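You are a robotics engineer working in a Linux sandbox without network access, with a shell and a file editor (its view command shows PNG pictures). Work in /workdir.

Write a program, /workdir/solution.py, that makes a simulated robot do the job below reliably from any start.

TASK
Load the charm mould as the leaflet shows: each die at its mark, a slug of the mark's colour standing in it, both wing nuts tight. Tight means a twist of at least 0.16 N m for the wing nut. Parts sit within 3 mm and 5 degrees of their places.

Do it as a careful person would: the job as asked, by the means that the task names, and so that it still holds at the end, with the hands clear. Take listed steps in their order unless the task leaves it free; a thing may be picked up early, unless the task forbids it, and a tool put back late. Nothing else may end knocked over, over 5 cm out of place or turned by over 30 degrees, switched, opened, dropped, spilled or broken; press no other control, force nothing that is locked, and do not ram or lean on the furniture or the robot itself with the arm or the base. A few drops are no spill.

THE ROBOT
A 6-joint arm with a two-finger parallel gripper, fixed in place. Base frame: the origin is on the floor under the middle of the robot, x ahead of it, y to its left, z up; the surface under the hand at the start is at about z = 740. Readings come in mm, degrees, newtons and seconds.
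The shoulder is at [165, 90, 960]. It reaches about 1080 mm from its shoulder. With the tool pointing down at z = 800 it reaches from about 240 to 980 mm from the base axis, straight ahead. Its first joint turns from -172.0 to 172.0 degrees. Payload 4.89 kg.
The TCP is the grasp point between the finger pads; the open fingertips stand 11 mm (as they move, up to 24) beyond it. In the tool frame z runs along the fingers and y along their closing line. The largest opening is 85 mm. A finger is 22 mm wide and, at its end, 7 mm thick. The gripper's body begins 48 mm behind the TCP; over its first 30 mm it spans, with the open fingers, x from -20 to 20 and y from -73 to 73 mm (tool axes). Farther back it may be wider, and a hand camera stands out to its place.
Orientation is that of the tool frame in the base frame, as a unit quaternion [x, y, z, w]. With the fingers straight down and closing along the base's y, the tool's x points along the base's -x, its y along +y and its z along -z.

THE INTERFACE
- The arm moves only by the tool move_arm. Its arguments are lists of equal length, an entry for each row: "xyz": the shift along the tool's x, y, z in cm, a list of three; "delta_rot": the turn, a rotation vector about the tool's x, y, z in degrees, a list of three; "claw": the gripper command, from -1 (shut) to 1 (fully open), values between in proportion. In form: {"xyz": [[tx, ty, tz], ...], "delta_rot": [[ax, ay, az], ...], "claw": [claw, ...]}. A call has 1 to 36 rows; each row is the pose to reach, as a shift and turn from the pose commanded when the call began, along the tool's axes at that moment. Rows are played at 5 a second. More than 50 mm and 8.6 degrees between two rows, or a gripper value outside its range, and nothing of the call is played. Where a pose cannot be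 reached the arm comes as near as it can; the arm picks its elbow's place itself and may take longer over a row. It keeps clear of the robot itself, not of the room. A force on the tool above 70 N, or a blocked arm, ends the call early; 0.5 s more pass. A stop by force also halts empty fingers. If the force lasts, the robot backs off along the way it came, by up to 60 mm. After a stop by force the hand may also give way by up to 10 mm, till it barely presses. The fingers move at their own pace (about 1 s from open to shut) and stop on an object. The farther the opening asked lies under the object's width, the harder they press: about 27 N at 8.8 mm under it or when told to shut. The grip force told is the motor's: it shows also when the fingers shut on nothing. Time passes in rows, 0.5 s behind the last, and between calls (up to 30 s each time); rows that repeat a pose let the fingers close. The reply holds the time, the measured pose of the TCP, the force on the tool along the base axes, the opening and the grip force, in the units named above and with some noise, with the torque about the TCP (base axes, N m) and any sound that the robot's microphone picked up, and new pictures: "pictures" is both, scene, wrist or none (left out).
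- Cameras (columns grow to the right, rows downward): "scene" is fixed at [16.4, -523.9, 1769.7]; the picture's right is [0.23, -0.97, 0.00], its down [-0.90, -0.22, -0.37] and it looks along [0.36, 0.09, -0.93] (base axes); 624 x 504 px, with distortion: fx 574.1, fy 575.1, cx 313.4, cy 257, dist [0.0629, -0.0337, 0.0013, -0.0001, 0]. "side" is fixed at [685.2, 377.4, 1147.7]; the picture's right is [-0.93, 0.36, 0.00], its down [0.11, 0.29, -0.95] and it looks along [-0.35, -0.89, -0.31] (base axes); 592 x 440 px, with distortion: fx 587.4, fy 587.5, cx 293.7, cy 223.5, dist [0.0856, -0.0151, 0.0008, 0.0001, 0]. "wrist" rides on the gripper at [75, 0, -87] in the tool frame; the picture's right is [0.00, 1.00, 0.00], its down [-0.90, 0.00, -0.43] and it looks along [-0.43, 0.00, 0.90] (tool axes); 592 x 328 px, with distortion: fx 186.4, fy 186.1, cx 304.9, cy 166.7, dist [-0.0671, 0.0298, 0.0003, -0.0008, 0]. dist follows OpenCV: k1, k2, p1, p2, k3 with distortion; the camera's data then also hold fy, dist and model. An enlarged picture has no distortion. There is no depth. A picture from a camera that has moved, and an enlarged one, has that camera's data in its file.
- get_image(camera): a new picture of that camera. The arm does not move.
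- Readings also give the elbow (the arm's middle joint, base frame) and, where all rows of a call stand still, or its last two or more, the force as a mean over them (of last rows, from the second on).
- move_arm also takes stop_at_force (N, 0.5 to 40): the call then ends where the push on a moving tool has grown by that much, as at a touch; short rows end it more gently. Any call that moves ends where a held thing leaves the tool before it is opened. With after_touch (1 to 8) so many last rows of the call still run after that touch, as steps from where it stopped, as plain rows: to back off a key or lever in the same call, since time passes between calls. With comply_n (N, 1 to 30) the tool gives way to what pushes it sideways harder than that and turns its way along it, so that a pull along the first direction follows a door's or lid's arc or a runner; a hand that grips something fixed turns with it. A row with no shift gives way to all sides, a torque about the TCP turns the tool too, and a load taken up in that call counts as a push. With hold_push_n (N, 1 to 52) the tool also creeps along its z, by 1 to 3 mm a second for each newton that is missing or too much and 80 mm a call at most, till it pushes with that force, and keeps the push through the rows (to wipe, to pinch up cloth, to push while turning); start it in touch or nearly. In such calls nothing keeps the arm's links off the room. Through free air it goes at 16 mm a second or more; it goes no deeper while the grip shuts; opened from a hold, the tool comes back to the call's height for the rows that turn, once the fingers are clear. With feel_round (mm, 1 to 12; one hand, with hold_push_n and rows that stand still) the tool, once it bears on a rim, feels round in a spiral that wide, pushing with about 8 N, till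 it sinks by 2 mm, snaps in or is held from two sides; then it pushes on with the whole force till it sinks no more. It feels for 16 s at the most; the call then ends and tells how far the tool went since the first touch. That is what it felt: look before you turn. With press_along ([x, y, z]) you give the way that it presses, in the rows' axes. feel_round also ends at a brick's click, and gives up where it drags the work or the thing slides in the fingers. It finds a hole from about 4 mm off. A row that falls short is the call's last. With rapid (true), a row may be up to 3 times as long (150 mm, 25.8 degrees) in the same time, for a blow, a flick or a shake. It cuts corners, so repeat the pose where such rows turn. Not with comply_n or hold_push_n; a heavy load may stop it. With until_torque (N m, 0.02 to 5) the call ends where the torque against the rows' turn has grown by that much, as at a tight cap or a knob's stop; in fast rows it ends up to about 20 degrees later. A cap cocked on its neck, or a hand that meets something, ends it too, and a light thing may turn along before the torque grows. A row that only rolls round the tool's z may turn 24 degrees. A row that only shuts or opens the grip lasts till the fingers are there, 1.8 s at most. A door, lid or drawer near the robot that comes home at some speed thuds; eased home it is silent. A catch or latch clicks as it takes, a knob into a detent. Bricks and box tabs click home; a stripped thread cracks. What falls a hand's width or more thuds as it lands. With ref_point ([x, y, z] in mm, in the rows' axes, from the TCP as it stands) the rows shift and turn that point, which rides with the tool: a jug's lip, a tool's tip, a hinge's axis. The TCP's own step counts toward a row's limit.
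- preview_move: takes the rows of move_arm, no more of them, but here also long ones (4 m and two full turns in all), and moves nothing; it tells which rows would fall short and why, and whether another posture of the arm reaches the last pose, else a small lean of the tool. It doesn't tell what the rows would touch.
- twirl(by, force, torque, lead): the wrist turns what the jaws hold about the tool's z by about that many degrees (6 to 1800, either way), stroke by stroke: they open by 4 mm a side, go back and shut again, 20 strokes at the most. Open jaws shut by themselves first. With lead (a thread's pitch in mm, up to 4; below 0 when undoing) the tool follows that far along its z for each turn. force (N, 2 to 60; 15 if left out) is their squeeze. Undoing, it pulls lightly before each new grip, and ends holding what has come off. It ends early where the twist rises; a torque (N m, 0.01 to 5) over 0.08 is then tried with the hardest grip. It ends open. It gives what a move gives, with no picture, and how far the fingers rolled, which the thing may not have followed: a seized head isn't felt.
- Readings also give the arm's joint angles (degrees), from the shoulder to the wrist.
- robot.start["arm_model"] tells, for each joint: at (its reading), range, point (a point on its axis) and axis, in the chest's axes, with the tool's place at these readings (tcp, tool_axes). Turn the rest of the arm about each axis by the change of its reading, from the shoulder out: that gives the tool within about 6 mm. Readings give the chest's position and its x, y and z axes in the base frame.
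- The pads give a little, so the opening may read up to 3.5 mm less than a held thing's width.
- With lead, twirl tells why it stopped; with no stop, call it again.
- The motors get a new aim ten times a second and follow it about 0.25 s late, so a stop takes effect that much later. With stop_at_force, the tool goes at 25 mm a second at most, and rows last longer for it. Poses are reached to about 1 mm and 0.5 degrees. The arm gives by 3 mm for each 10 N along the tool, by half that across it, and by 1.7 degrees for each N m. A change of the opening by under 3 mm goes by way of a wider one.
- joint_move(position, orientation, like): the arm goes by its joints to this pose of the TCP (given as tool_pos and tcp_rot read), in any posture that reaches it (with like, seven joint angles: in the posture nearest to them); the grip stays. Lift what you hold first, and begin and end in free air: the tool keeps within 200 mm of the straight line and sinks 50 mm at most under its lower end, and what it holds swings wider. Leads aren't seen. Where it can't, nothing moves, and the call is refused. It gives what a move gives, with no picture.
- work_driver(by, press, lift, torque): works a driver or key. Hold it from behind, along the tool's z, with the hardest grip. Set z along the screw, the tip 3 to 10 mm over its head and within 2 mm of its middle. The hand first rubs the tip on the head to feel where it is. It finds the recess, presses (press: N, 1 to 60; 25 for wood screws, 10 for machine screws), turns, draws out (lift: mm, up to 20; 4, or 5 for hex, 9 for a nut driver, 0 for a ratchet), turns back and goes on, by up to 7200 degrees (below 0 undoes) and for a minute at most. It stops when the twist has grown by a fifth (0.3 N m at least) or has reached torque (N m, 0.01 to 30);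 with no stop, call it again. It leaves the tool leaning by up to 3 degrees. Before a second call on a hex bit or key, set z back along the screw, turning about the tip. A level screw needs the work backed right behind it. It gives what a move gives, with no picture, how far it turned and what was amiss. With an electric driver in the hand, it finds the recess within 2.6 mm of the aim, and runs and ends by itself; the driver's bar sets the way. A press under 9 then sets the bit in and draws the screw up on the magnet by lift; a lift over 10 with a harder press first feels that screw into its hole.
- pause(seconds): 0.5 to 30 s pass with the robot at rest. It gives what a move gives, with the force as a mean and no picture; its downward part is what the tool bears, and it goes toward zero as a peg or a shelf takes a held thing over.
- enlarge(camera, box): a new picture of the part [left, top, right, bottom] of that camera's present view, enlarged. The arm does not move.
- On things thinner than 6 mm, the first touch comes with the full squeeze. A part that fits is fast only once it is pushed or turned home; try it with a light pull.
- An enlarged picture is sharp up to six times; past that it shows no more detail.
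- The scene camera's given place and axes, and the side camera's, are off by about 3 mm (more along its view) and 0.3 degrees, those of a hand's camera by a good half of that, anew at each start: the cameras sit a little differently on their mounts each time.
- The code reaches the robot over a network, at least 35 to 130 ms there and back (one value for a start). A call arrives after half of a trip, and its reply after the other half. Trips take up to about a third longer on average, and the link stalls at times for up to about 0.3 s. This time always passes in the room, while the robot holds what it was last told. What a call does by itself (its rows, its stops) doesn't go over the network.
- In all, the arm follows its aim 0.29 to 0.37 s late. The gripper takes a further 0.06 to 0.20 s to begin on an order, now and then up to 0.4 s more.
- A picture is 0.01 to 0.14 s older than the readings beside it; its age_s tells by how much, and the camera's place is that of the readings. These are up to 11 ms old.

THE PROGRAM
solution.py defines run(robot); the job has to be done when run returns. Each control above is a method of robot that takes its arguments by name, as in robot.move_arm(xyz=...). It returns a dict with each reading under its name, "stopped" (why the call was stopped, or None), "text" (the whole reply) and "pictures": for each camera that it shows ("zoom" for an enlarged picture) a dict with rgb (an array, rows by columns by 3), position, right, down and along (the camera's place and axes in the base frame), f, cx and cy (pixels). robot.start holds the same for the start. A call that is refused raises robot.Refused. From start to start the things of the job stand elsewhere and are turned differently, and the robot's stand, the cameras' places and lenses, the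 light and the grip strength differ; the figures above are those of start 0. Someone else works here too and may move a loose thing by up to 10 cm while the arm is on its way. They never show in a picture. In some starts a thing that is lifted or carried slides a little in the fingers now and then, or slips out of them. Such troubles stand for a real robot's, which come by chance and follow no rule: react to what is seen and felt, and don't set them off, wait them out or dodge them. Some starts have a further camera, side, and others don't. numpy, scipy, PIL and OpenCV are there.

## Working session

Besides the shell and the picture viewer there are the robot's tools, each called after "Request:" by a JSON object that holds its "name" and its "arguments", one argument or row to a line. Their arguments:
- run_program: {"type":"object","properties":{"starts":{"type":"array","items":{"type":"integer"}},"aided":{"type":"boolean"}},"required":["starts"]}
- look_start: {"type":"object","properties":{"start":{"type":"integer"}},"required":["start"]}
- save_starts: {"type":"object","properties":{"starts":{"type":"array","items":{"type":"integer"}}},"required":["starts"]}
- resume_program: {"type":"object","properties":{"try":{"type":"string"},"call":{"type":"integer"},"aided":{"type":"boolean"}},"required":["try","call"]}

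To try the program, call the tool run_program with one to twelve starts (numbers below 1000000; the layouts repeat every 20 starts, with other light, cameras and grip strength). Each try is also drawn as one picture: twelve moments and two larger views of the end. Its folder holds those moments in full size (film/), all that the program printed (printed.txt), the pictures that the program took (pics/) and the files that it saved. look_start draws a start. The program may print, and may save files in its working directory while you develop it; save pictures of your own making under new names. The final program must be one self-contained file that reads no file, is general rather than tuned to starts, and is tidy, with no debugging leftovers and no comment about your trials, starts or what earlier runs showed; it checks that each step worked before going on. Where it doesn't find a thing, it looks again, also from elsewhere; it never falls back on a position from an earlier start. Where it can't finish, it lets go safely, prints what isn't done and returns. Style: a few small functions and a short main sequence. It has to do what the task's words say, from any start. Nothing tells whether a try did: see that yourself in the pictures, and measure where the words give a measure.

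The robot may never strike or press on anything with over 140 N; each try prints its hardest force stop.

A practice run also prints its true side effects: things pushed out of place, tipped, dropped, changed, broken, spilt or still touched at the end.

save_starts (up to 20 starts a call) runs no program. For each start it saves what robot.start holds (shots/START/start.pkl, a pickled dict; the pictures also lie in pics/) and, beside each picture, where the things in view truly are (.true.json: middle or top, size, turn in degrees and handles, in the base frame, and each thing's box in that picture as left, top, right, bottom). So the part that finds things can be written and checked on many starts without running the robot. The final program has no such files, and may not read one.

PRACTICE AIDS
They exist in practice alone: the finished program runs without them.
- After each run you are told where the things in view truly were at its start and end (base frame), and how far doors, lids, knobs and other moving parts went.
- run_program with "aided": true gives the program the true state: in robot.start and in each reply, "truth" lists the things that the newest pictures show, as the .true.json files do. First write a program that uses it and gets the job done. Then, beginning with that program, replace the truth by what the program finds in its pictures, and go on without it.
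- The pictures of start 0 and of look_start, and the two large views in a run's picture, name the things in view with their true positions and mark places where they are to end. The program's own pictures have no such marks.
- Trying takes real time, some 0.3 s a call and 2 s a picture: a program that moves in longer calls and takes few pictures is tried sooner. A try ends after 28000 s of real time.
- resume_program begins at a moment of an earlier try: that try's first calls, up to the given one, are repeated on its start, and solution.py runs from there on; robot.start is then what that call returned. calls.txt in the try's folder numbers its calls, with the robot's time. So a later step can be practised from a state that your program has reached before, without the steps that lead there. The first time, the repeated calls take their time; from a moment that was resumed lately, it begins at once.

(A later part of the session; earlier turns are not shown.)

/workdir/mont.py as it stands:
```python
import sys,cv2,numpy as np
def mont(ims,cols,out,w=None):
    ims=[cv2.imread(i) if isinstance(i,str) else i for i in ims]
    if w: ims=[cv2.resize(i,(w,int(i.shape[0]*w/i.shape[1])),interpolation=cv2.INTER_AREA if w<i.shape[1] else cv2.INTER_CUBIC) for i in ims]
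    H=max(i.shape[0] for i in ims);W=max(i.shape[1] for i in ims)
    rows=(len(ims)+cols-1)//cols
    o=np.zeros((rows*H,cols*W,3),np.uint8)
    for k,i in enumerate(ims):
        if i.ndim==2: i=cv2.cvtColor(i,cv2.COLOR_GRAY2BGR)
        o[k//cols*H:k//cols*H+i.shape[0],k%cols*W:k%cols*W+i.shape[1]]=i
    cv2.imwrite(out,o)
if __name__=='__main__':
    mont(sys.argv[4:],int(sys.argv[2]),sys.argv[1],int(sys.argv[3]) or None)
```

```bash
cd /workdir; cat runs/013_start4/log.txt | cut -c1-220| grep -v '^   '; sed -n '/choose_grip flower/,/is_seated flower/p' runs/013_start4/log.txt | cut -c1-200; tail -22 runs/013_start4/log.txt | cut -c1-250; python3 mont.py v/a.png 4 444 runs/013_start4/k*{held,seat}*.jpg
```

```text
[2] find_mould [ 601.29 -106.43  740.      0.      0.    -89.97] score 0.67 cpu 1.0
[24] calibrate [('flower', np.float32(74.896355)), ('star', np.float32(-85.28777)), ('heart', np.float32(8.830325))] [ 603.28 -105.28  739.96   -0.     -0.    -90.03] mount [ 1.48  0.33  4.54 -0.02 -0.05 -0.05] cpu 0.9
[53] look_closely flower die [613.11 187.5  740.     0.     0.   -32.53] [0.88, 0.9] truth flower die d=[-0.45 -0.2  -0.02] yaw 0.5 tilt 0 est 0.0 cpu 0.3
[53] choose_grip flower die w42 tips 9 fits True roll 38 stretch 472 lean 0 at [-292.79    9.68    0.04] cpu 0.3
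[62] look_closely flower die [612.69 188.17 740.     0.     0.   -32.25] [0.89, 0.94] truth flower die d=[-0.75  0.47 -0.02] yaw 0.7 tilt 0 est 0.0 cpu 0.5
[76] measure flower die change [-0.86  0.63  0.51  0.06  0.18 -0.09] [0.89, 0.89] truth flower die d=[-0.32 -0.14 -0.43] yaw -0.2 tilt 0 est 0.3 cpu 0.3
[85] measure flower die change [ 0.07  0.13 -0.03 -0.01  0.21 -0.1 ] [0.84, 0.84] truth flower die d=[-0.26  0.64 -0.29] yaw 0.4 tilt 0 est 0.2 cpu 0.3
[95] insert flower die cpu 0.3
[100] inspect [ 603.31 -105.21  739.96   -0.     -0.    -90.08] cpu 0.1
[101] is_seated flower die True 0.84 [-0.07 -0.62  0.    0.    0.    0.03] truth flower die d=[-0.68  0.12 -0.06] yaw -0.1 tilt 0 est 0.0 cpu 0.1
[104] look_closely star die [538.35  85.14 740.     0.     0.   -14.94] [0.89, 0.95] truth star die d=[-0.08 -0.59 -0.03] yaw 0.1 tilt 0 est 0.0 cpu 0.4
[104] choose_grip star die w42 tips 9 fits True roll 9 stretch 371 lean 0 at [-190.26  -65.23    0.04] cpu 0.4
[113] look_closely star die [537.84  85.29 740.     0.     0.   -14.8 ] [0.88, 0.94] truth star die d=[-0.62 -0.42 -0.02] yaw 0.2 tilt 0 est 0.0 cpu 0.5
[130] measure star die change [-0.69  0.3   0.35  0.08 -0.28  0.12] [0.9, 0.9] truth star die d=[-0.43 -0.15 -0.88] yaw 0.1 tilt 0 est 0.3 cpu 0.3
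[139] measure star die change [-0.15  0.02 -0.06  0.08 -0.33 -0.12] [0.89, 0.89] truth star die d=[ 0.08 -0.31 -0.62] yaw -0.2 tilt 1 est 0.1 cpu 0.3
[148] insert star die cpu 0.3
[153] inspect [ 603.42 -105.3   739.96   -0.     -0.    -90.08] cpu 0.1
[154] is_seated star die True 0.86 [-0.13 -0.62  0.    0.    0.    0.19] truth star die d=[-0.69  0.08 -0.05] yaw 0.1 tilt 0 est 0.0 cpu 0.1
[157] look_closely heart die [655.36 117.11 740.     0.     0.    83.43] [0.7, 0.77] truth heart die d=[-0.22 -0.56 -0.01] yaw -0.6 tilt 0 est 0.0 cpu 0.4
[157] choose_grip heart die w42 tips 9 fits True roll -85 stretch 495 lean 0 at [-222.48   51.63    0.04] cpu 0.3
[166] look_closely heart die [655.27 117.13 740.     0.     0.    83.74] [0.85, 0.96] truth heart die d=[-0.21 -0.58 -0.01] yaw -0.3 tilt 0 est 0.0 cpu 0.5
[183] measure heart die change [-0.63  0.15  0.63 -0.04  0.52  0.09] [0.92, 0.92] truth heart die d=[ 0.05 -0.13 -0.75] yaw -0.4 tilt 0 est 0.5 cpu 0.2
[193] measure heart die change [ 0.17  0.12 -0.06  0.07 -0.34 -0.28] [0.9, 0.9] truth heart die d=[ 0.22  0.3  -0.49] yaw 0.2 tilt 0 est 0.4 cpu 0.2
[206] insert heart die cpu 0.3
[211] inspect [ 603.35 -105.03  739.96   -0.     -0.    -90.05] cpu 0.1
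[212] is_seated heart die True 0.85 [ 0.04 -0.53  0.    0.    0.   -0.04] truth heart die d=[-0.75  0.18 -0.04] yaw -0.1 tilt 0 est 0.0 cpu 0.1
[219] look_closely slug for the flower [ 590.24 -344.78  740.      0.      0.      0.  ] [0.73, 0.75] truth plastic slug d=[-0.27 -0.53 -0.02] yaw 0.0 tilt 0 est 0.0 cpu 0.1
[219] choose_grip slug for the flower w14 tips 9 fits True roll -0 stretch 521 lean 0 at [239.76 -12.89   0.04] cpu 1.0
[228] look_closely slug for the flower [ 589.94 -344.15  740.      0.      0.      0.  ] [0.75, 0.82] truth plastic slug d=[-0.58  0.1  -0.02] yaw 0.0 tilt 0 est 0.0 cpu 0.1
[245] measure slug for the flower change [-1.36  0.46  1.51 -0.   -0.08 -0.  ] [0.81, 0.81] truth plastic slug d=[ 0.47 -0.73 -1.32] yaw 0.0 tilt 0 est 0.0 cpu 0.2
[254] measure slug for the flower change [-1.73 -0.08  2.01 -0.    5.49 -0.  ] [0.79, 0.9] truth plastic slug d=[-0.22 -2.05 -3.21] yaw -0.1 tilt 0 est 5.2 cpu 0.2
[264] insert slug for the flower cpu 0.2
[269] inspect [ 603.52 -105.05  739.96   -0.     -0.    -90.01] cpu 0.1
[270] is_seated slug for the flower True 0.67 [-2.2  -0.59  0.    0.    0.   -0.  ] truth plastic slug d=[ 0.42  0.38 -0.05] yaw -0.0 tilt 0 est 0.0 cpu 0.1
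[273] look_closely slug for the star [ 544.94 -373.15  740.      0.      0.      0.  ] [0.8, 0.86] truth plastic slug d=[-0.57  0.06 -0.02] yaw 0.0 tilt 0 est 0.0 cpu 0.1
[273] choose_grip slug for the star w14 tips 9 fits True roll -5 stretch 500 lean 0 at [268.12 -58.53   0.04] cpu 1.1
[280] look_closely slug for the star [ 544.98 -373.08  740.      0.      0.      0.  ] [0.86, 0.87] truth plastic slug d=[-0.52  0.14 -0.02] yaw 0.0 tilt 0 est 0.0 cpu 0.1
[297] measure slug for the star change [-0.42  0.48  1.02  0.01 -0.45 -0.  ] [0.8, 0.77] truth plastic slug d=[ 0.32 -0.33 -0.74] yaw 0.0 tilt 0 est 0.5 cpu 0.2
[298] insert PROBLEM the arm was stopped on its way
[298] end real 223 cpu 24
[53] choose_grip flower die w42 tips 9 fits True roll 38 stretch 472 lean 0 at [-292.79    9.68    0.04] cpu 0.3
    [54] move_arm 6 {} t77.8 [613.0, 184.5, 926.2] j6 37.8 F[-0.3, -1.0, -0.7] T[0.01, 0.01, 0.0] g52.4 
    [55] move_arm 8 {'stop_at_force': 8} t83.2 [613.4, 187.7, 808.1] j6 38.1 F[1.7, 0.4, 0.1] T[0.02, -0.03, -0.02] g52.4 
    [56] move_arm 1 {} t84.1 [613.7, 187.8, 807.4] j6 38.1 F[-0.5, 0.0, -0.3] T[0.02, 0.03, 0.01] g52.4 
    [57] move_arm 1 {} t85.0 [613.1, 187.5, 806.3] j6 37.6 F[-0.4, -0.5, -0.7] T[0.0, -0.02, 0.05] g52.4 
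    [58] move_arm 1 {} t85.9 [611.9, 187.6, 807.5] j6 38.1 F[-1.4, -0.3, -0.1] T[-0.01, 0.01, 0.01] g52.4 
    [59] move_arm 1 {} t86.8 [613.4, 187.4, 807.8] j6 37.9 F[0.7, -0.6, -0.3] T[0.03, 0.03, -0.01] g52.4 
    [60] move_arm 1 {} t87.7 [612.7, 187.8, 806.4] j6 38.1 F[-0.8, 0.4, 0.8] T[0.0, -0.02, 0.01] g52.4 
    [61] move_arm 1 {} t88.6 [612.6, 187.8, 807.6] j6 38.1 F[0.4, -0.1, -0.5] T[-0.04, 0.0, 0.0] g52.4 
[62] look_closely flower die [612.69 188.17 740.     0.     0.   -32.25] [0.89, 0.94] truth flower die d=[-0.75  0.47 -0.02] yaw 0.7 tilt 0 est 0.0 cpu 0.5
    [63] move_arm 1 {} t90.1 [612.1, 187.9, 787.5] j6 37.6 F[-0.1, -0.3, 0.0] T[-0.02, 0.02, -0.02] g52.4 
    [64] move_arm 1 {} t91.0 [612.1, 189.4, 788.9] j6 37.8 F[0.1, 0.2, 0.6] T[0.02, 0.01, -0.01] g52.4 
    [65] move_arm 1 {} t91.8 [612.2, 188.4, 787.9] j6 37.7 F[0.2, 0.4, -0.5] T[-0.02, 0.0, -0.01] g52.4 
    [66] move_arm 2 {'stop_at_force': 8} t93.2 [612.1, 188.3, 772.6] j6 37.5 F[0.5, -0.6, 0.6] T[0.0, 0.02, -0.02] g52.4 
    [67] move_arm 1 {} t94.1 [612.2, 189.4, 771.5] j6 38.3 F[0.3, 0.2, -0.1] T[0.03, -0.01, 0.02] g52.4 
    [68] move_arm 1 {} t95.0 [611.9, 188.1, 770.3] j6 37.7 F[0.2, -0.2, -0.4] T[-0.02, -0.03, -0.04] g52.4 
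    [69] move_arm 1 {} t95.9 [613.0, 188.2, 771.4] j6 37.6 F[-0.4, -0.8, -0.3] T[0.01, -0.02, 0.0] g52.4 
    [70] move_arm 1 {} t96.8 [612.1, 188.2, 771.3] j6 38.2 F[0.2, 0.0, 0.8] T[-0.04, -0.03, -0.01] g52.4 
    [71] move_arm 1 {} t97.7 [612.1, 188.2, 771.3] j6 37.7 F[0.7, -0.6, 0.4] T[-0.02, 0.0, 0.01] g52.4 
    [72] move_arm 1 {} t98.6 [612.2, 189.2, 771.4] j6 37.8 F[-1.1, -0.1, 0.0] T[-0.01, 0.01, -0.04] g52.4 
    [73] move_arm 2 {} t100.1 [612.2, 189.1, 771.4] j6 37.8 F[0.03, -0.11, -0.04] T[0.05, 0.02, -0.02] g42.1 
    [74] move_arm 3 {} t101.4 [612.4, 189.3, 790.4] j6 37.8 F[-0.4, -0.1, -2.4] T[0.03, 0.01, -0.02] g42.1 
    [75] move_arm 4 {} t102.9 [612.6, 188.4, 925.5] j6 37.7 F[0.4, 0.4, -3.0] T[-0.01, 0.01, -0.01] g42.1 
[76] measure flower die change [-0.86  0.63  0.51  0.06  0.18 -0.09] [0.89, 0.89] truth flower die d=[-0.32 -0.14 -0.43] yaw -0.2 tilt 0 est 0.3 cpu 0.3
    [77] move_arm 9 {} t105.7 [610.1, -48.5, 924.9] j6 71.3 F[0.6, 0.0, -4.2] T[-0.01, 0.02, 0.0] g42.1 
    [78] move_arm 8 {'stop_at_force': 8} t111.1 [608.4, -45.6, 809.0] j6 71.2 F[0.2, -0.3, -3.5] T[0.0, 0.01, 0.0] g42.1 
    [79] move_arm 1 {} t112.0 [609.4, -48.0, 807.8] j6 70.8 F[1.1, -0.5, -2.9] T[0.0, -0.03, -0.03] g42.1 
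    [80] move_arm 1 {} t112.9 [609.4, -48.3, 806.8] j6 71.2 F[0.1, -0.3, -2.8] T[0.02, 0.01, -0.03] g42.1 
    [81] move_arm 1 {} t113.8 [610.8, -47.2, 808.1] j6 70.7 F[0.3, 0.0, -3.0] T[-0.04, -0.01, 0.01] g42.1 
    [82] move_arm 1 {} t114.7 [609.8, -47.1, 808.1] j6 71.4 F[0.0, 0.2, -2.4] T[-0.02, 0.0, 0.0] g42.1 
    [83] move_arm 1 {} t115.6 [609.5, -48.1, 807.5] j6 71.3 F[-0.6, 0.7, -4.1] T[-0.01, 0.02, 0.01] g42.1 
    [84] move_arm 1 {} t116.5 [609.5, -47.1, 808.6] j6 70.9 F[0.6, -0.4, -3.7] T[-0.02, 0.04, -0.04] g42.1 
[85] measure flower die change [ 0.07  0.13 -0.03 -0.01  0.21 -0.1 ] [0.84, 0.84] truth flower die d=[-0.26  0.64 -0.29] yaw 0.4 tilt 0 est 0.2 cpu 0.3
    [86] move_arm 1 {'stop_at_force': 8} t118.0 [609.8, -47.7, 795.6] j6 71.2 F[0.1, 0.3, -2.8] T[0.02, 0.02, 0.02] g42.1 
    [87] move_arm 1 {} t119.1 [609.6, -47.4, 794.8] j6 71.3 F[-0.4, 0.5, -2.2] T[0.01, -0.02, 0.0] g42.1 
    [88] move_arm 1 {} t120.0 [609.7, -47.3, 797.0] j6 71.3 F[-1.2, -1.0, -3.3] T[-0.01, 0.01, 0.03] g42.1 
    [89] move_arm 1 {} t120.9 [609.7, -48.5, 795.1] j6 70.9 F[-0.9, 0.1, -2.3] T[-0.02, 0.01, -0.01] g42.1 
    [90] move_arm 1 {} t121.8 [609.6, -48.5, 796.2] j6 71.1 F[-0.6, 0.3, -2.6] T[0.01, 0.01, -0.03] g42.1 
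    [91] move_arm 1 {} t122.7 [608.7, -47.4, 795.6] j6 71.2 F[-0.2, -0.1, -2.4] T[0.02, -0.01, 0.01] g42.1 
    [92] move_arm 1 {} t123.6 [609.9, -47.7, 795.5] j6 71.3 F[-0.8, -0.6, -3.4] T[0.0, -0.02, 0.01] g42.1 
    [93] pause 0 {'seconds': 0.5} t124.8 [609.9, -47.7, 795.5] j6 71.3 F[-0.06, 0.25, -2.73] T[0.0, -0.01, -0.02] g42.1 
    [94] move_arm 4 {'stop_at_force': 6} t126.2 [609.9, -47.7, 785.5] j6 71.2 F[-0.4, 0.4, -0.8] T[0.03, 0.07, 0.0] g42.1 
    [95] pause 0 {'seconds': 0.5} t127.3 [609.9, -47.7, 785.5] j6 71.2 F[0.09, 0.02, -0.53] T[0.04, 0.01, 0.01] g42.1 
[95] insert flower die cpu 0.3
    [96] move_arm 2 {} t128.6 [609.7, -47.6, 784.4] j6 71.2 F[0.06, 0.15, 0.16] T[0.02, 0.0, 0.01] g50.3 
    [97] move_arm 3 {} t129.9 [608.5, -47.4, 803.6] j6 71.2 F[0.2, -0.6, -0.1] T[-0.02, 0.0, -0.04] g50.9 
    [98] move_arm 4 {} t131.4 [606.6, -48.1, 925.1] j6 71.0 F[-0.2, 0.4, -0.2] T[0.05, -0.03, 0.0] g50.9 
    [99] move_arm 13 {} t134.7 [565.8, -104.0, 925.8] j6 -26.7 F[0.0, -0.2, -0.2] T[0.02, -0.02, -0.02] g50.9 
[100] inspect [ 603.31 -105.21  739.96   -0.     -0.    -90.08] cpu 0.1
[101] is_seated flower die True 0.84 [-0.07 -0.62  0.    0.    0.    0.03] truth flower die d=[-0.68  0.12 -0.06] yaw -0.1 tilt 0 est 0.0 cpu 0.1
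    [279] move_arm 1 {} t360.6 [544.5, -373.2, 808.8] j6 -5.3 F[0.0, 0.5, 0.3] T[0.01, 0.01, 0.03] g23.3 
[280] look_closely slug for the star [ 544.98 -373.08  740.      0.      0.      0.  ] [0.86, 0.87] truth plastic slug d=[-0.52  0.14 -0.02] yaw 0.0 tilt 0 est 0.0 cpu 0.1
    [281] move_arm 1 {} t361.7 [544.5, -372.2, 791.0] j6 -5.3 F[-0.1, 0.2, 0.1] T[0.02, 0.01, -0.04] g23.3 
    [282] move_arm 1 {} t362.6 [544.5, -373.0, 790.3] j6 -5.6 F[-0.1, -0.8, 0.1] T[0.02, 0.0, -0.01] g23.3 
    [283] move_arm 1 {} t363.5 [544.7, -372.8, 790.4] j6 -4.9 F[0.3, -0.1, 0.1] T[0.02, -0.01, -0.06] g23.3 
    [284] move_arm 1 {} t364.4 [544.7, -372.7, 790.4] j6 -4.9 F[-0.3, -0.1, 0.2] T[-0.01, -0.03, 0.02] g23.3 
    [285] move_arm 1 {} t365.3 [544.4, -372.7, 789.5] j6 -5.7 F[0.3, 0.4, 0.3] T[0.0, 0.01, -0.03] g23.3 
    [286] move_arm 1 {} t366.2 [544.2, -373.5, 790.6] j6 -5.0 F[0.2, 0.3, 0.4] T[0.03, -0.02, 0.03] g23.3 
    [287] move_arm 2 {'stop_at_force': 8} t367.6 [543.6, -372.8, 773.5] j6 -5.3 F[0.2, -1.2, 0.4] T[-0.03, 0.03, -0.01] g23.3 
    [288] move_arm 1 {} t368.5 [544.9, -372.7, 772.8] j6 -5.0 F[0.3, 0.0, -0.1] T[-0.03, 0.0, 0.01] g23.3 
    [289] move_arm 1 {} t369.4 [544.9, -372.7, 772.8] j6 -5.2 F[-0.2, 0.0, -0.3] T[0.0, -0.03, 0.0] g23.3 
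    [290] move_arm 1 {} t370.3 [544.9, -372.7, 773.9] j6 -5.4 F[1.3, 0.1, 0.9] T[-0.03, 0.02, 0.01] g23.3 
    [291] move_arm 1 {} t371.2 [544.8, -372.9, 773.9] j6 -5.2 F[-0.2, -0.5, -0.1] T[0.01, -0.01, -0.02] g23.3 
    [292] move_arm 1 {} t372.1 [543.8, -372.7, 772.7] j6 -5.1 F[0.1, 0.4, 0.2] T[-0.01, 0.02, 0.0] g23.3 
    [293] move_arm 1 {} t373.0 [545.1, -372.7, 772.8] j6 -5.0 F[-1.0, 0.1, -0.5] T[0.0, 0.01, 0.01] g23.3 
    [294] move_arm 2 {} t374.7 [545.1, -372.7, 772.8] j6 -5.0 F[0.19, 0.0, 0.17] T[-0.01, -0.03, -0.01] g14.0 
    [295] move_arm 3 {} t376.0 [545.9, -373.4, 792.4] j6 -5.0 F[0.5, -0.3, -0.5] T[0.0, 0.04, 0.01] g14.0 
    [296] move_arm 4 {} t377.5 [544.3, -373.2, 925.1] j6 -5.1 F[-0.4, -0.6, 0.4] T[-0.03, 0.0, -0.01] g14.0 
[297] measure slug for the star change [-0.42  0.48  1.02  0.01 -0.45 -0.  ] [0.8, 0.77] truth plastic slug d=[ 0.32 -0.33 -0.74] yaw 0.0 tilt 0 est 0.5 cpu 0.2
    [298] move_arm 8 {} t379.8 [597.8, -153.4, 927.0] j6 51.9 F[0.4, 1.1, 0.3] T[-0.1, 0.02, -0.03] g0.0 stopped in row 8: the held thing left the tool; the commanded pose is now the measured one thud
[298] insert PROBLEM the arm was stopped on its way
[298] end real 223 cpu 24
```

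View /workdir/v/a.png

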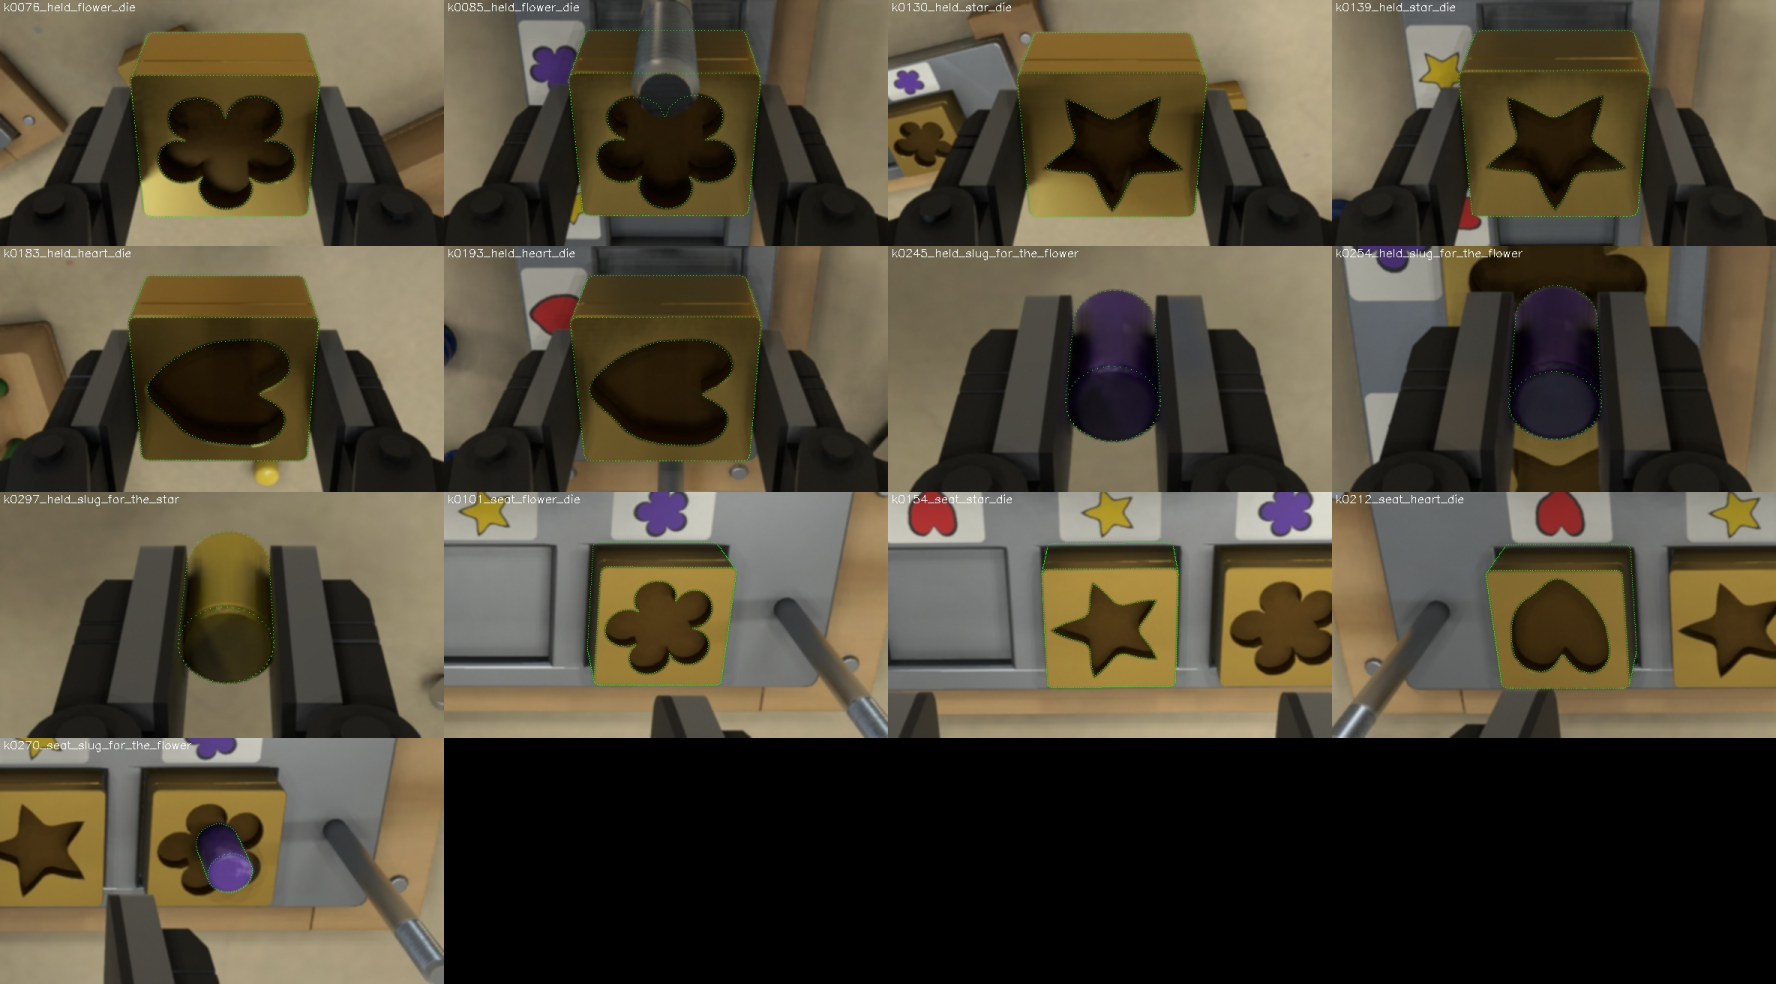

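```bash
cd /workdir && cat src/1_geometry.py src/2_sight.py
```

```text
"""Load the charm mould: dies, slugs, press bar, springs and wing nuts, all found with the hand camera."""
import itertools

import cv2
import numpy as np
from scipy.optimize import least_squares
from scipy.spatial.transform import Rotation

TABLE = 740.0
TRAVEL = TABLE + 185


class Problem(Exception):
    """A step that did not work."""


# ---------------------------------------------------------------- poses: 4 x 4, mm and degrees

def frame(x=0, y=0, z=0, rx=0, ry=0, rz=0):
    pose = np.eye(4)
    pose[:3, :3] = Rotation.from_rotvec([rx, ry, rz], degrees=True).as_matrix()
    pose[:3, 3] = x, y, z
    return pose


def apply(pose, points):
    return np.asarray(points, float) @ pose[:3, :3].T + pose[:3, 3]


def inv(pose):
    return np.linalg.inv(pose)


def turn_of(pose):
    return Rotation.from_matrix(pose[:3, :3]).as_rotvec(degrees=True)


def yaw_of(pose):
    return np.degrees(np.arctan2(pose[1, 0], pose[0, 0]))


def wrap(angle, period=360):
    return (angle + period / 2) % period - period / 2


def apart(a, b):
    return np.linalg.norm(a[:3, 3] - b[:3, 3])


def at_height(pose, z):
    return frame(z=z - pose[2, 3]) @ pose


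def downward(x=0, y=0, z=0, yaw=0, pitch=0):
    """A tool pose with the fingers down and the camera towards yaw."""
    return frame(x, y, z, rz=yaw) @ frame(rx=180) @ frame(ry=pitch)


# ---------------------------------------------------------------- the things' shapes, as a camera sees them

def polar(radii, z, x=0, y=0):
    a = np.linspace(0, 2 * np.pi, len(radii), endpoint=False)
    return np.column_stack([x + radii * np.cos(a), y + radii * np.sin(a), np.full(len(a), z)])


def ring(diameter, z, x=0, y=0):
    return polar(np.full(36, diameter / 2), z, x, y)


def oblong(length, width, corner, z, x=0, y=0):
    a = np.radians([q + k for q in (0, 90, 180, 270) for k in (1, 30, 60, 89)])
    way = np.column_stack([np.cos(a), np.sin(a)])
    xy = np.sign(way) * [length / 2 - corner, width / 2 - corner] + corner * way + [x, y]
    return np.column_stack([xy, np.full(len(a), z)])


class Kind:
    """A shape of convex solids and flat loops (counter-clockwise from outside) that repeats every period."""

    def __init__(self, solids, loops, period):
        self.solids, self.loops, self.period = [np.vstack(s) for s in solids], loops, period
        self.points = np.vstack(self.solids + loops)
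        self.height = self.points[:, 2].max()
        self.radius = np.hypot(*self.points[:, :2].T).max()


FIGURES = {  # the radius of each die's cavity, every 6 degrees
    'flower': np.array([18.2, 18.2, 17.7, 16.7, 15.2, 13.1, 9.8, 13.0, 14.7, 15.9, 16.8, 17.3, 17.3, 17.1, 16.5,
                        15.6, 14.3, 12.9, 9.7, 13.1, 14.9, 16.2, 17.0, 17.5, 17.5, 17.3, 16.6, 15.8, 14.4, 12.6,
                        9.4, 12.5, 14.1, 15.4, 16.1, 16.7, 17.0, 17.1, 16.8, 16.2, 14.9, 13.2, 9.8, 13.1, 14.5,
                        15.5, 16.1, 16.5, 16.6, 16.5, 16.2, 15.5, 14.4, 12.8, 9.9, 12.9, 14.9, 16.2, 17.3, 17.9]),
    'star': np.array([18.5, 16.0, 13.7, 11.7, 10.2, 9.5, 9.2, 9.3, 9.9, 11.1, 12.8, 15.2, 17.6, 15.1, 12.8,
                      11.1, 9.9, 9.3, 9.2, 9.5, 10.2, 11.5, 13.2, 15.6, 17.8, 15.4, 12.9, 11.2, 9.9, 9.1,
                      8.9, 9.1, 9.7, 10.9, 12.7, 15.0, 17.2, 14.9, 12.8, 11.3, 10.1, 9.5, 9.3, 9.4, 9.8,
                      11.0, 12.6, 14.5, 16.8, 14.5, 12.5, 10.8, 9.7, 9.1, 9.0, 9.3, 10.0, 11.3, 13.3, 15.8]),
    'heart': np.array([15.3, 15.5, 16.0, 16.5, 17.1, 17.6, 17.9, 18.0, 18.0, 17.6, 17.0, 15.9, 14.4, 11.9, 9.4,
                       8.4, 9.3, 12.2, 14.7, 16.4, 17.4, 17.9, 18.1, 18.0, 17.7, 17.1, 16.5, 15.9, 15.3, 14.9,
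                       14.7, 14.6, 14.4, 14.3, 14.2, 14.3, 14.4, 14.6, 14.9, 15.2, 15.6, 16.2, 16.9, 17.6, 18.0,
                       17.9, 17.2, 16.3, 15.4, 14.8, 14.6, 14.5, 14.7, 14.8, 14.9, 14.9, 15.0, 15.0, 15.1, 15.2]),
}
POCKETS, STUDS, MIDLINE, STUD_TOP = (-56, 0, 56), (-100, 100), 7, 104
MARKS = np.array([(x, -26.9, 20) for x in POCKETS])
WING = np.array([(5.9, 8.2), (11.4, 18.5), (16.4, 19.4), (18.5, 17.4), (19.4, 12.8), (12.3, 3.4), (8, 2.2)])

DIES = {name: Kind([[oblong(41.5, 41.5, 1.7, 0), oblong(41.7, 41.7, 1.7, 22)]],
                   [oblong(41.7, 41.7, 1.7, 22), polar(radii, 22)], 360) for name, radii in FIGURES.items()}
SLUG = Kind([[ring(12.6, 0), ring(13.75, 0.8), ring(13.75, 21.2), ring(12.6, 22)]], [ring(13.5, 21.7)], 0)
SPRING = Kind([[ring(19.7, 0), ring(19.9, 25)]], [ring(19.9, 25), ring(9.4, 25)], 0)
BAR = Kind([[oblong(227, 35.4, 3, 6), oblong(227, 35.4, 3, 18)]],
           [oblong(227, 35.4, 3, 18)] + [ring(8.3, 18, x) for x in STUDS], 180)
NUT = Kind([[ring(16.1, 0), ring(16.6, 8.3)]]
           + [[np.insert(WING * [side, 1], 1, y, axis=1) for y in (-1.6, 1.6)] for side in (-1, 1)],
           [ring(16.6, 8.3), ring(8.2, 8.3)], 180)
MOULD = Kind([], [oblong(231, 75, 3, 20)] + [oblong(45, 45, 1, 20, x, MIDLINE) for x in POCKETS]
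             + [oblong(32, 19.6, 2, 20, x, y) for x, y, _ in MARKS], 360)


# ---------------------------------------------------------------- pictures

class View:
    """An enlarged picture of the hand camera. mount corrects the camera's given place."""

    def __init__(self, picture, mount):
        self.given = np.eye(4)
        self.given[:3] = np.column_stack([picture[k] for k in ('right', 'down', 'along', 'position')])
        self.mount, self.f = mount, picture['f']
        self.centre = np.array([picture['cx'], picture['cy']]) - 0.5
        self.light = np.log(cv2.GaussianBlur(np.float32(picture['rgb']), (0, 0), 0.8) + 8)
        self.size = np.array(self.light.shape[1::-1])
        tint, table = self.light[..., [0, 2]] - self.light[..., [1]], np.array([0.07, -0.18])
        for spread in (0.12, 0.06, 0.04):
            near = tint[::4, ::4][np.linalg.norm(tint[::4, ::4] - table, axis=2) < spread]
            table = np.median(near, axis=0) if len(near) > 500 else table
        tint = np.float32(tint - table)
        plain = np.float32(np.linalg.norm(tint, axis=2, keepdims=True) < 0.08)
        sheen = cv2.blur(np.dstack([tint * plain, plain + 0.02]), (61, 61))
        self.tint = np.complex64((tint - sheen[..., :2] / sheen[..., 2:]) @ [1, 1j])

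    @property
    def eye(self):
        return (self.given @ self.mount)[:3, 3]

    def project(self, points):
        seen = apply(inv(self.given @ self.mount), points)
        return self.centre + self.f * seen[..., :2] / np.maximum(seen[..., 2:], 1e-3)

    def shows(self, pixels):
        return np.all((pixels >= 2) & (pixels < self.size - 2), axis=-1)

    def grain(self, pose):
        """Millimetres for each pixel at that place."""
        return np.linalg.norm(self.eye - pose[:3, 3]) / self.f

    def coloured(self, colour):
        """Where the tint, counted from the table's, has this hue and strength."""
        hue, spread, least, most = colour
        return np.float32((np.abs(wrap(np.angle(self.tint, deg=True) - hue)) < spread)
                          & (np.abs(self.tint) > least) & (np.abs(self.tint) < most))

    def busy(self):
        """Where the picture shows something other than the bare table."""
        edges = cv2.morphologyEx(self.light[..., 1], cv2.MORPH_GRADIENT, np.ones((3, 3))) > 0.16
        return np.float32(edges | (np.abs(self.tint) > 0.06))

    def flatten(self, image, plane, half, grain):
        """The image laid on the plane's xy out to half each way, what of it the view shows, and its scale."""
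        steps = np.arange(-round(half / grain), round(half / grain) + 1) * grain
        pixels = self.project(apply(plane, np.dstack([*np.meshgrid(steps, steps), np.zeros((len(steps),) * 2)])))
        return sample(image, pixels), self.shows(pixels), steps


def sample(image, pixels):
    pixels = np.float32(np.clip(pixels, -9, 9999))
    return cv2.remap(image, pixels[..., 0], pixels[..., 1], cv2.INTER_LINEAR, borderMode=cv2.BORDER_REPLICATE)


def outline(kind, pose, view):
    """Points on the edges that the view should show, and the edges' directions, in the thing's frame."""
    def pixels(points):
        return np.float32(view.project(apply(pose, points)))

    hulls = [s[cv2.convexHull(pixels(s), returnPoints=False)[:, 0]] for s in kind.solids]
    loops = [loop for loop in kind.loops if cv2.contourArea(pixels(loop), oriented=True) < 0]
    step, points, ways = max(0.8, kind.radius / 40), [], []
    for n, loop in enumerate(hulls + loops):
        way = np.roll(loop, -1, axis=0) - loop
        length = np.linalg.norm(way, axis=1) + 1e-9
        along = np.arange(step / 2, length.sum(), step)
        k = np.searchsorted(np.cumsum(length), along)
        at = loop[k] + way[k] * (1 - (np.cumsum(length)[k] - along) / length[k])[:, None]
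        free = np.ones(len(at), bool)
        for m, hull in enumerate(hulls):
            if m != (n if n < len(hulls) else 0):
                corners = pixels(hull) @ [1, 1j]
                side = ((pixels(at) @ [1, 1j])[:, None] - corners) * np.conj(np.roll(corners, -1) - corners)
                free &= np.any(side.imag < 0, axis=1)
        points.append(at[free])
        ways.append((way / length[:, None])[k][free])
    return np.vstack(points), np.vstack(ways)


def find_edges(kind, pose, view, reach):
    """For each point of the outline: the best edge across it within reach, and how clear that edge is."""
    points, ways = outline(kind, pose, view)
    at = view.project(apply(pose, points))
    way = view.project(apply(pose, points + 0.1 * ways)) - at
    way /= np.linalg.norm(way, axis=1, keepdims=True) + 1e-9
    across = way[:, ::-1] * [1, -1]
    span = max(reach / view.grain(pose), 2)
    steps = np.arange(-np.ceil(span) - 2, np.ceil(span) + 2.1, 0.5)
    line = at[:, None] + steps[:, None] * across[:, None]
    profile = np.mean([sample(view.light, line + k * way[:, None]) for k in (-1.5, 0, 1.5)], axis=0)
    slope, steps = np.linalg.norm(profile[:, 4:] - profile[:, :-4], axis=2), steps[2:-2]
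    peak = np.pad((slope[:, 1:-1] >= slope[:, :-2]) & (slope[:, 1:-1] >= slope[:, 2:]), [(0, 0), (1, 1)])
    clear = peak * slope ** 2 / (slope ** 2 + 0.06 ** 2) * view.shows(at)[:, None]
    best = np.argmax(clear * slope ** 0.25 * np.exp(-(steps / span) ** 2), axis=1).clip(1, len(steps) - 2)
    rows = np.arange(len(at))
    before, top, after = (slope[rows, best + k] for k in (-1, 0, 1))
    shift = steps[best] + np.clip(0.25 * (after - before) / (2 * top - before - after + 1e-6), -0.5, 0.5)
    return points, at + shift[:, None] * across, across * view.grain(pose), clear[rows, best]


def fit(kind, pose, views, freedom, axes=np.eye(4), reaches=(2.5, 1.5, 0.8, 0.6)):
    """Lay the outline on the pictures' edges, with so much freedom along and about the axes.

    Gives the pose and the share of the outline that is found.
    """
    pivot = axes.copy()
    pivot[:3, 3] = apply(pose, [0, 0, kind.height / 2])
    basis = np.diag(freedom)[:, np.flatnonzero(freedom)]

    def moved(x):
        return pivot @ frame(*basis @ x) @ inv(pivot) @ pose

    def misfit(x):
        return np.concatenate([np.sum((view.project(apply(moved(x), points)) - found) * across, axis=1)
                               for view, (points, found, across, _) in zip(views, edges)])

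    x, grain = np.zeros(basis.shape[1]), np.mean([view.grain(pose) for view in views])
    for reach in reaches:
        edges = [find_edges(kind, moved(x), view, reach) for view in views]
        clear, error = np.concatenate([e[3] for e in edges]), misfit(x)
        slope = np.column_stack([misfit(x + 1e-3 * e) - error for e in np.eye(len(x))]) / 1e-3
        step, loose = np.zeros(len(x)), max(reach / 3, grain / 2)
        for _ in range(8):
            weight = clear / (1 + ((error + slope @ step) / loose) ** 2) / (3 * loose) ** 2
            step = -np.linalg.solve(slope.T * weight @ slope + np.eye(len(x)), slope.T * weight @ error + x)
        x = x + step
    return moved(x), np.mean(clear * np.exp(-(misfit(x) / max(0.45, 0.8 * grain)) ** 2))


def search(kind, poses, view, reach, grain):
    """Slide each of the poses sideways by up to reach. Gives the one whose outline meets the most edges."""
    plane = frame(*apply(poses[0], [0, 0, kind.height]))
    eye, drawings = apply(inv(plane), view.eye), []
    for pose in poses:
        points, ways = outline(kind, pose, view)
        ends = apply(inv(plane) @ pose, [points, points + 0.1 * ways]) - eye
        ends = eye[:2] - ends[..., :2] * eye[2] / ends[..., 2:]
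        drawings.append((np.rint(ends[0] / grain).astype(int), np.exp(2j * np.angle((ends[1] - ends[0]) @ [1, 1j]))))
    half = max(np.abs(cells).max() for cells, _ in drawings)
    soft = cv2.GaussianBlur(view.light, (0, 0), 0.5 * grain / view.grain(plane))
    flat, shown, steps = view.flatten(soft, plane, half * grain + reach, grain)
    slope = (cv2.Sobel(flat, -1, 0, 1) - 1j * cv2.Sobel(flat, -1, 1, 0)) / 4
    field = np.sum(slope ** 2, axis=2) / (np.sum(np.abs(slope) ** 2, axis=2) + 0.08 ** 2) * shown
    field = cv2.GaussianBlur(np.float32(np.dstack([field.real, field.imag])), (0, 0), 0.8)
    found = []
    for pose, (cells, way) in zip(poses, drawings):
        pattern = np.zeros((2 * half + 1, 2 * half + 1, 2), np.float32)
        np.add.at(pattern, (cells[:, 1] + half, cells[:, 0] + half), np.column_stack([way.real, way.imag]) / len(way))
        _, top, _, (u, v) = cv2.minMaxLoc(cv2.matchTemplate(field, pattern, cv2.TM_CCORR))
        found.append((top, frame(steps[u + half], steps[v + half]) @ pose))
    return max(found, key=lambda f: f[0])[1]


def blobs(view, colour, size, height, count):
    """The middles of the clearest patches of that colour and about that size, at this height."""
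    ahead = view.given[:3, 2] - 0.3 * view.given[:3, 1]
    plane = frame(*(view.eye + ahead * (height - view.eye[2]) / ahead[2]))
    flat, shown, steps = view.flatten(view.coloured(colour), plane, 1.2 * (view.eye[2] - height), 2)
    inner, outer = (cv2.GaussianBlur(flat * shown, (0, 0), k * size / 2) for k in (0.3, 0.8))
    score = inner - outer
    v, u = np.nonzero((score >= cv2.dilate(score, np.ones((size, size)))) & (score > 0.1))
    order = np.argsort(-score[v, u])[:count]
    return apply(plane, np.column_stack([steps[u], steps[v], 0 * u]))[order]


def read_mark(view, place):
    """The middle of the mark near that place in the picture, its figure and its hue; None if it isn't seen."""
    flat, shown, steps = view.flatten(view.light, place, 14, 0.2)
    light, middle = np.exp(flat).min(axis=2), len(steps) // 2
    ink = np.uint8(light < 0.55 * light[middle, middle] + 0.45 * np.percentile(light, 80))
    _, labels, stats, centres = cv2.connectedComponentsWithStats(ink)
    n = labels[middle, middle]
    if n == 0 or not 55 < stats[n, 4] * 0.2 ** 2 < 230 or not shown[labels == n].all():
        return None

    def overlap(name):
        scale = np.sqrt(stats[n, 4] * 0.2 ** 2 / np.pi / np.mean(FIGURES[name] ** 2))
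        drawn = cv2.fillPoly(np.zeros(ink.shape, np.uint8),
                             [np.int32(np.rint(polar(scale * FIGURES[name], 0)[:, :2] / 0.2 + centres[n]))], 1)
        return np.sum(drawn & (labels == n)) / np.sum(drawn | (labels == n))

    pixel = view.project(apply(place, [*(steps[0] + 0.2 * centres[n]), 0]))
    return pixel, max(FIGURES, key=overlap), np.angle(view.tint[round(pixel[1]), round(pixel[0])], deg=True)
```

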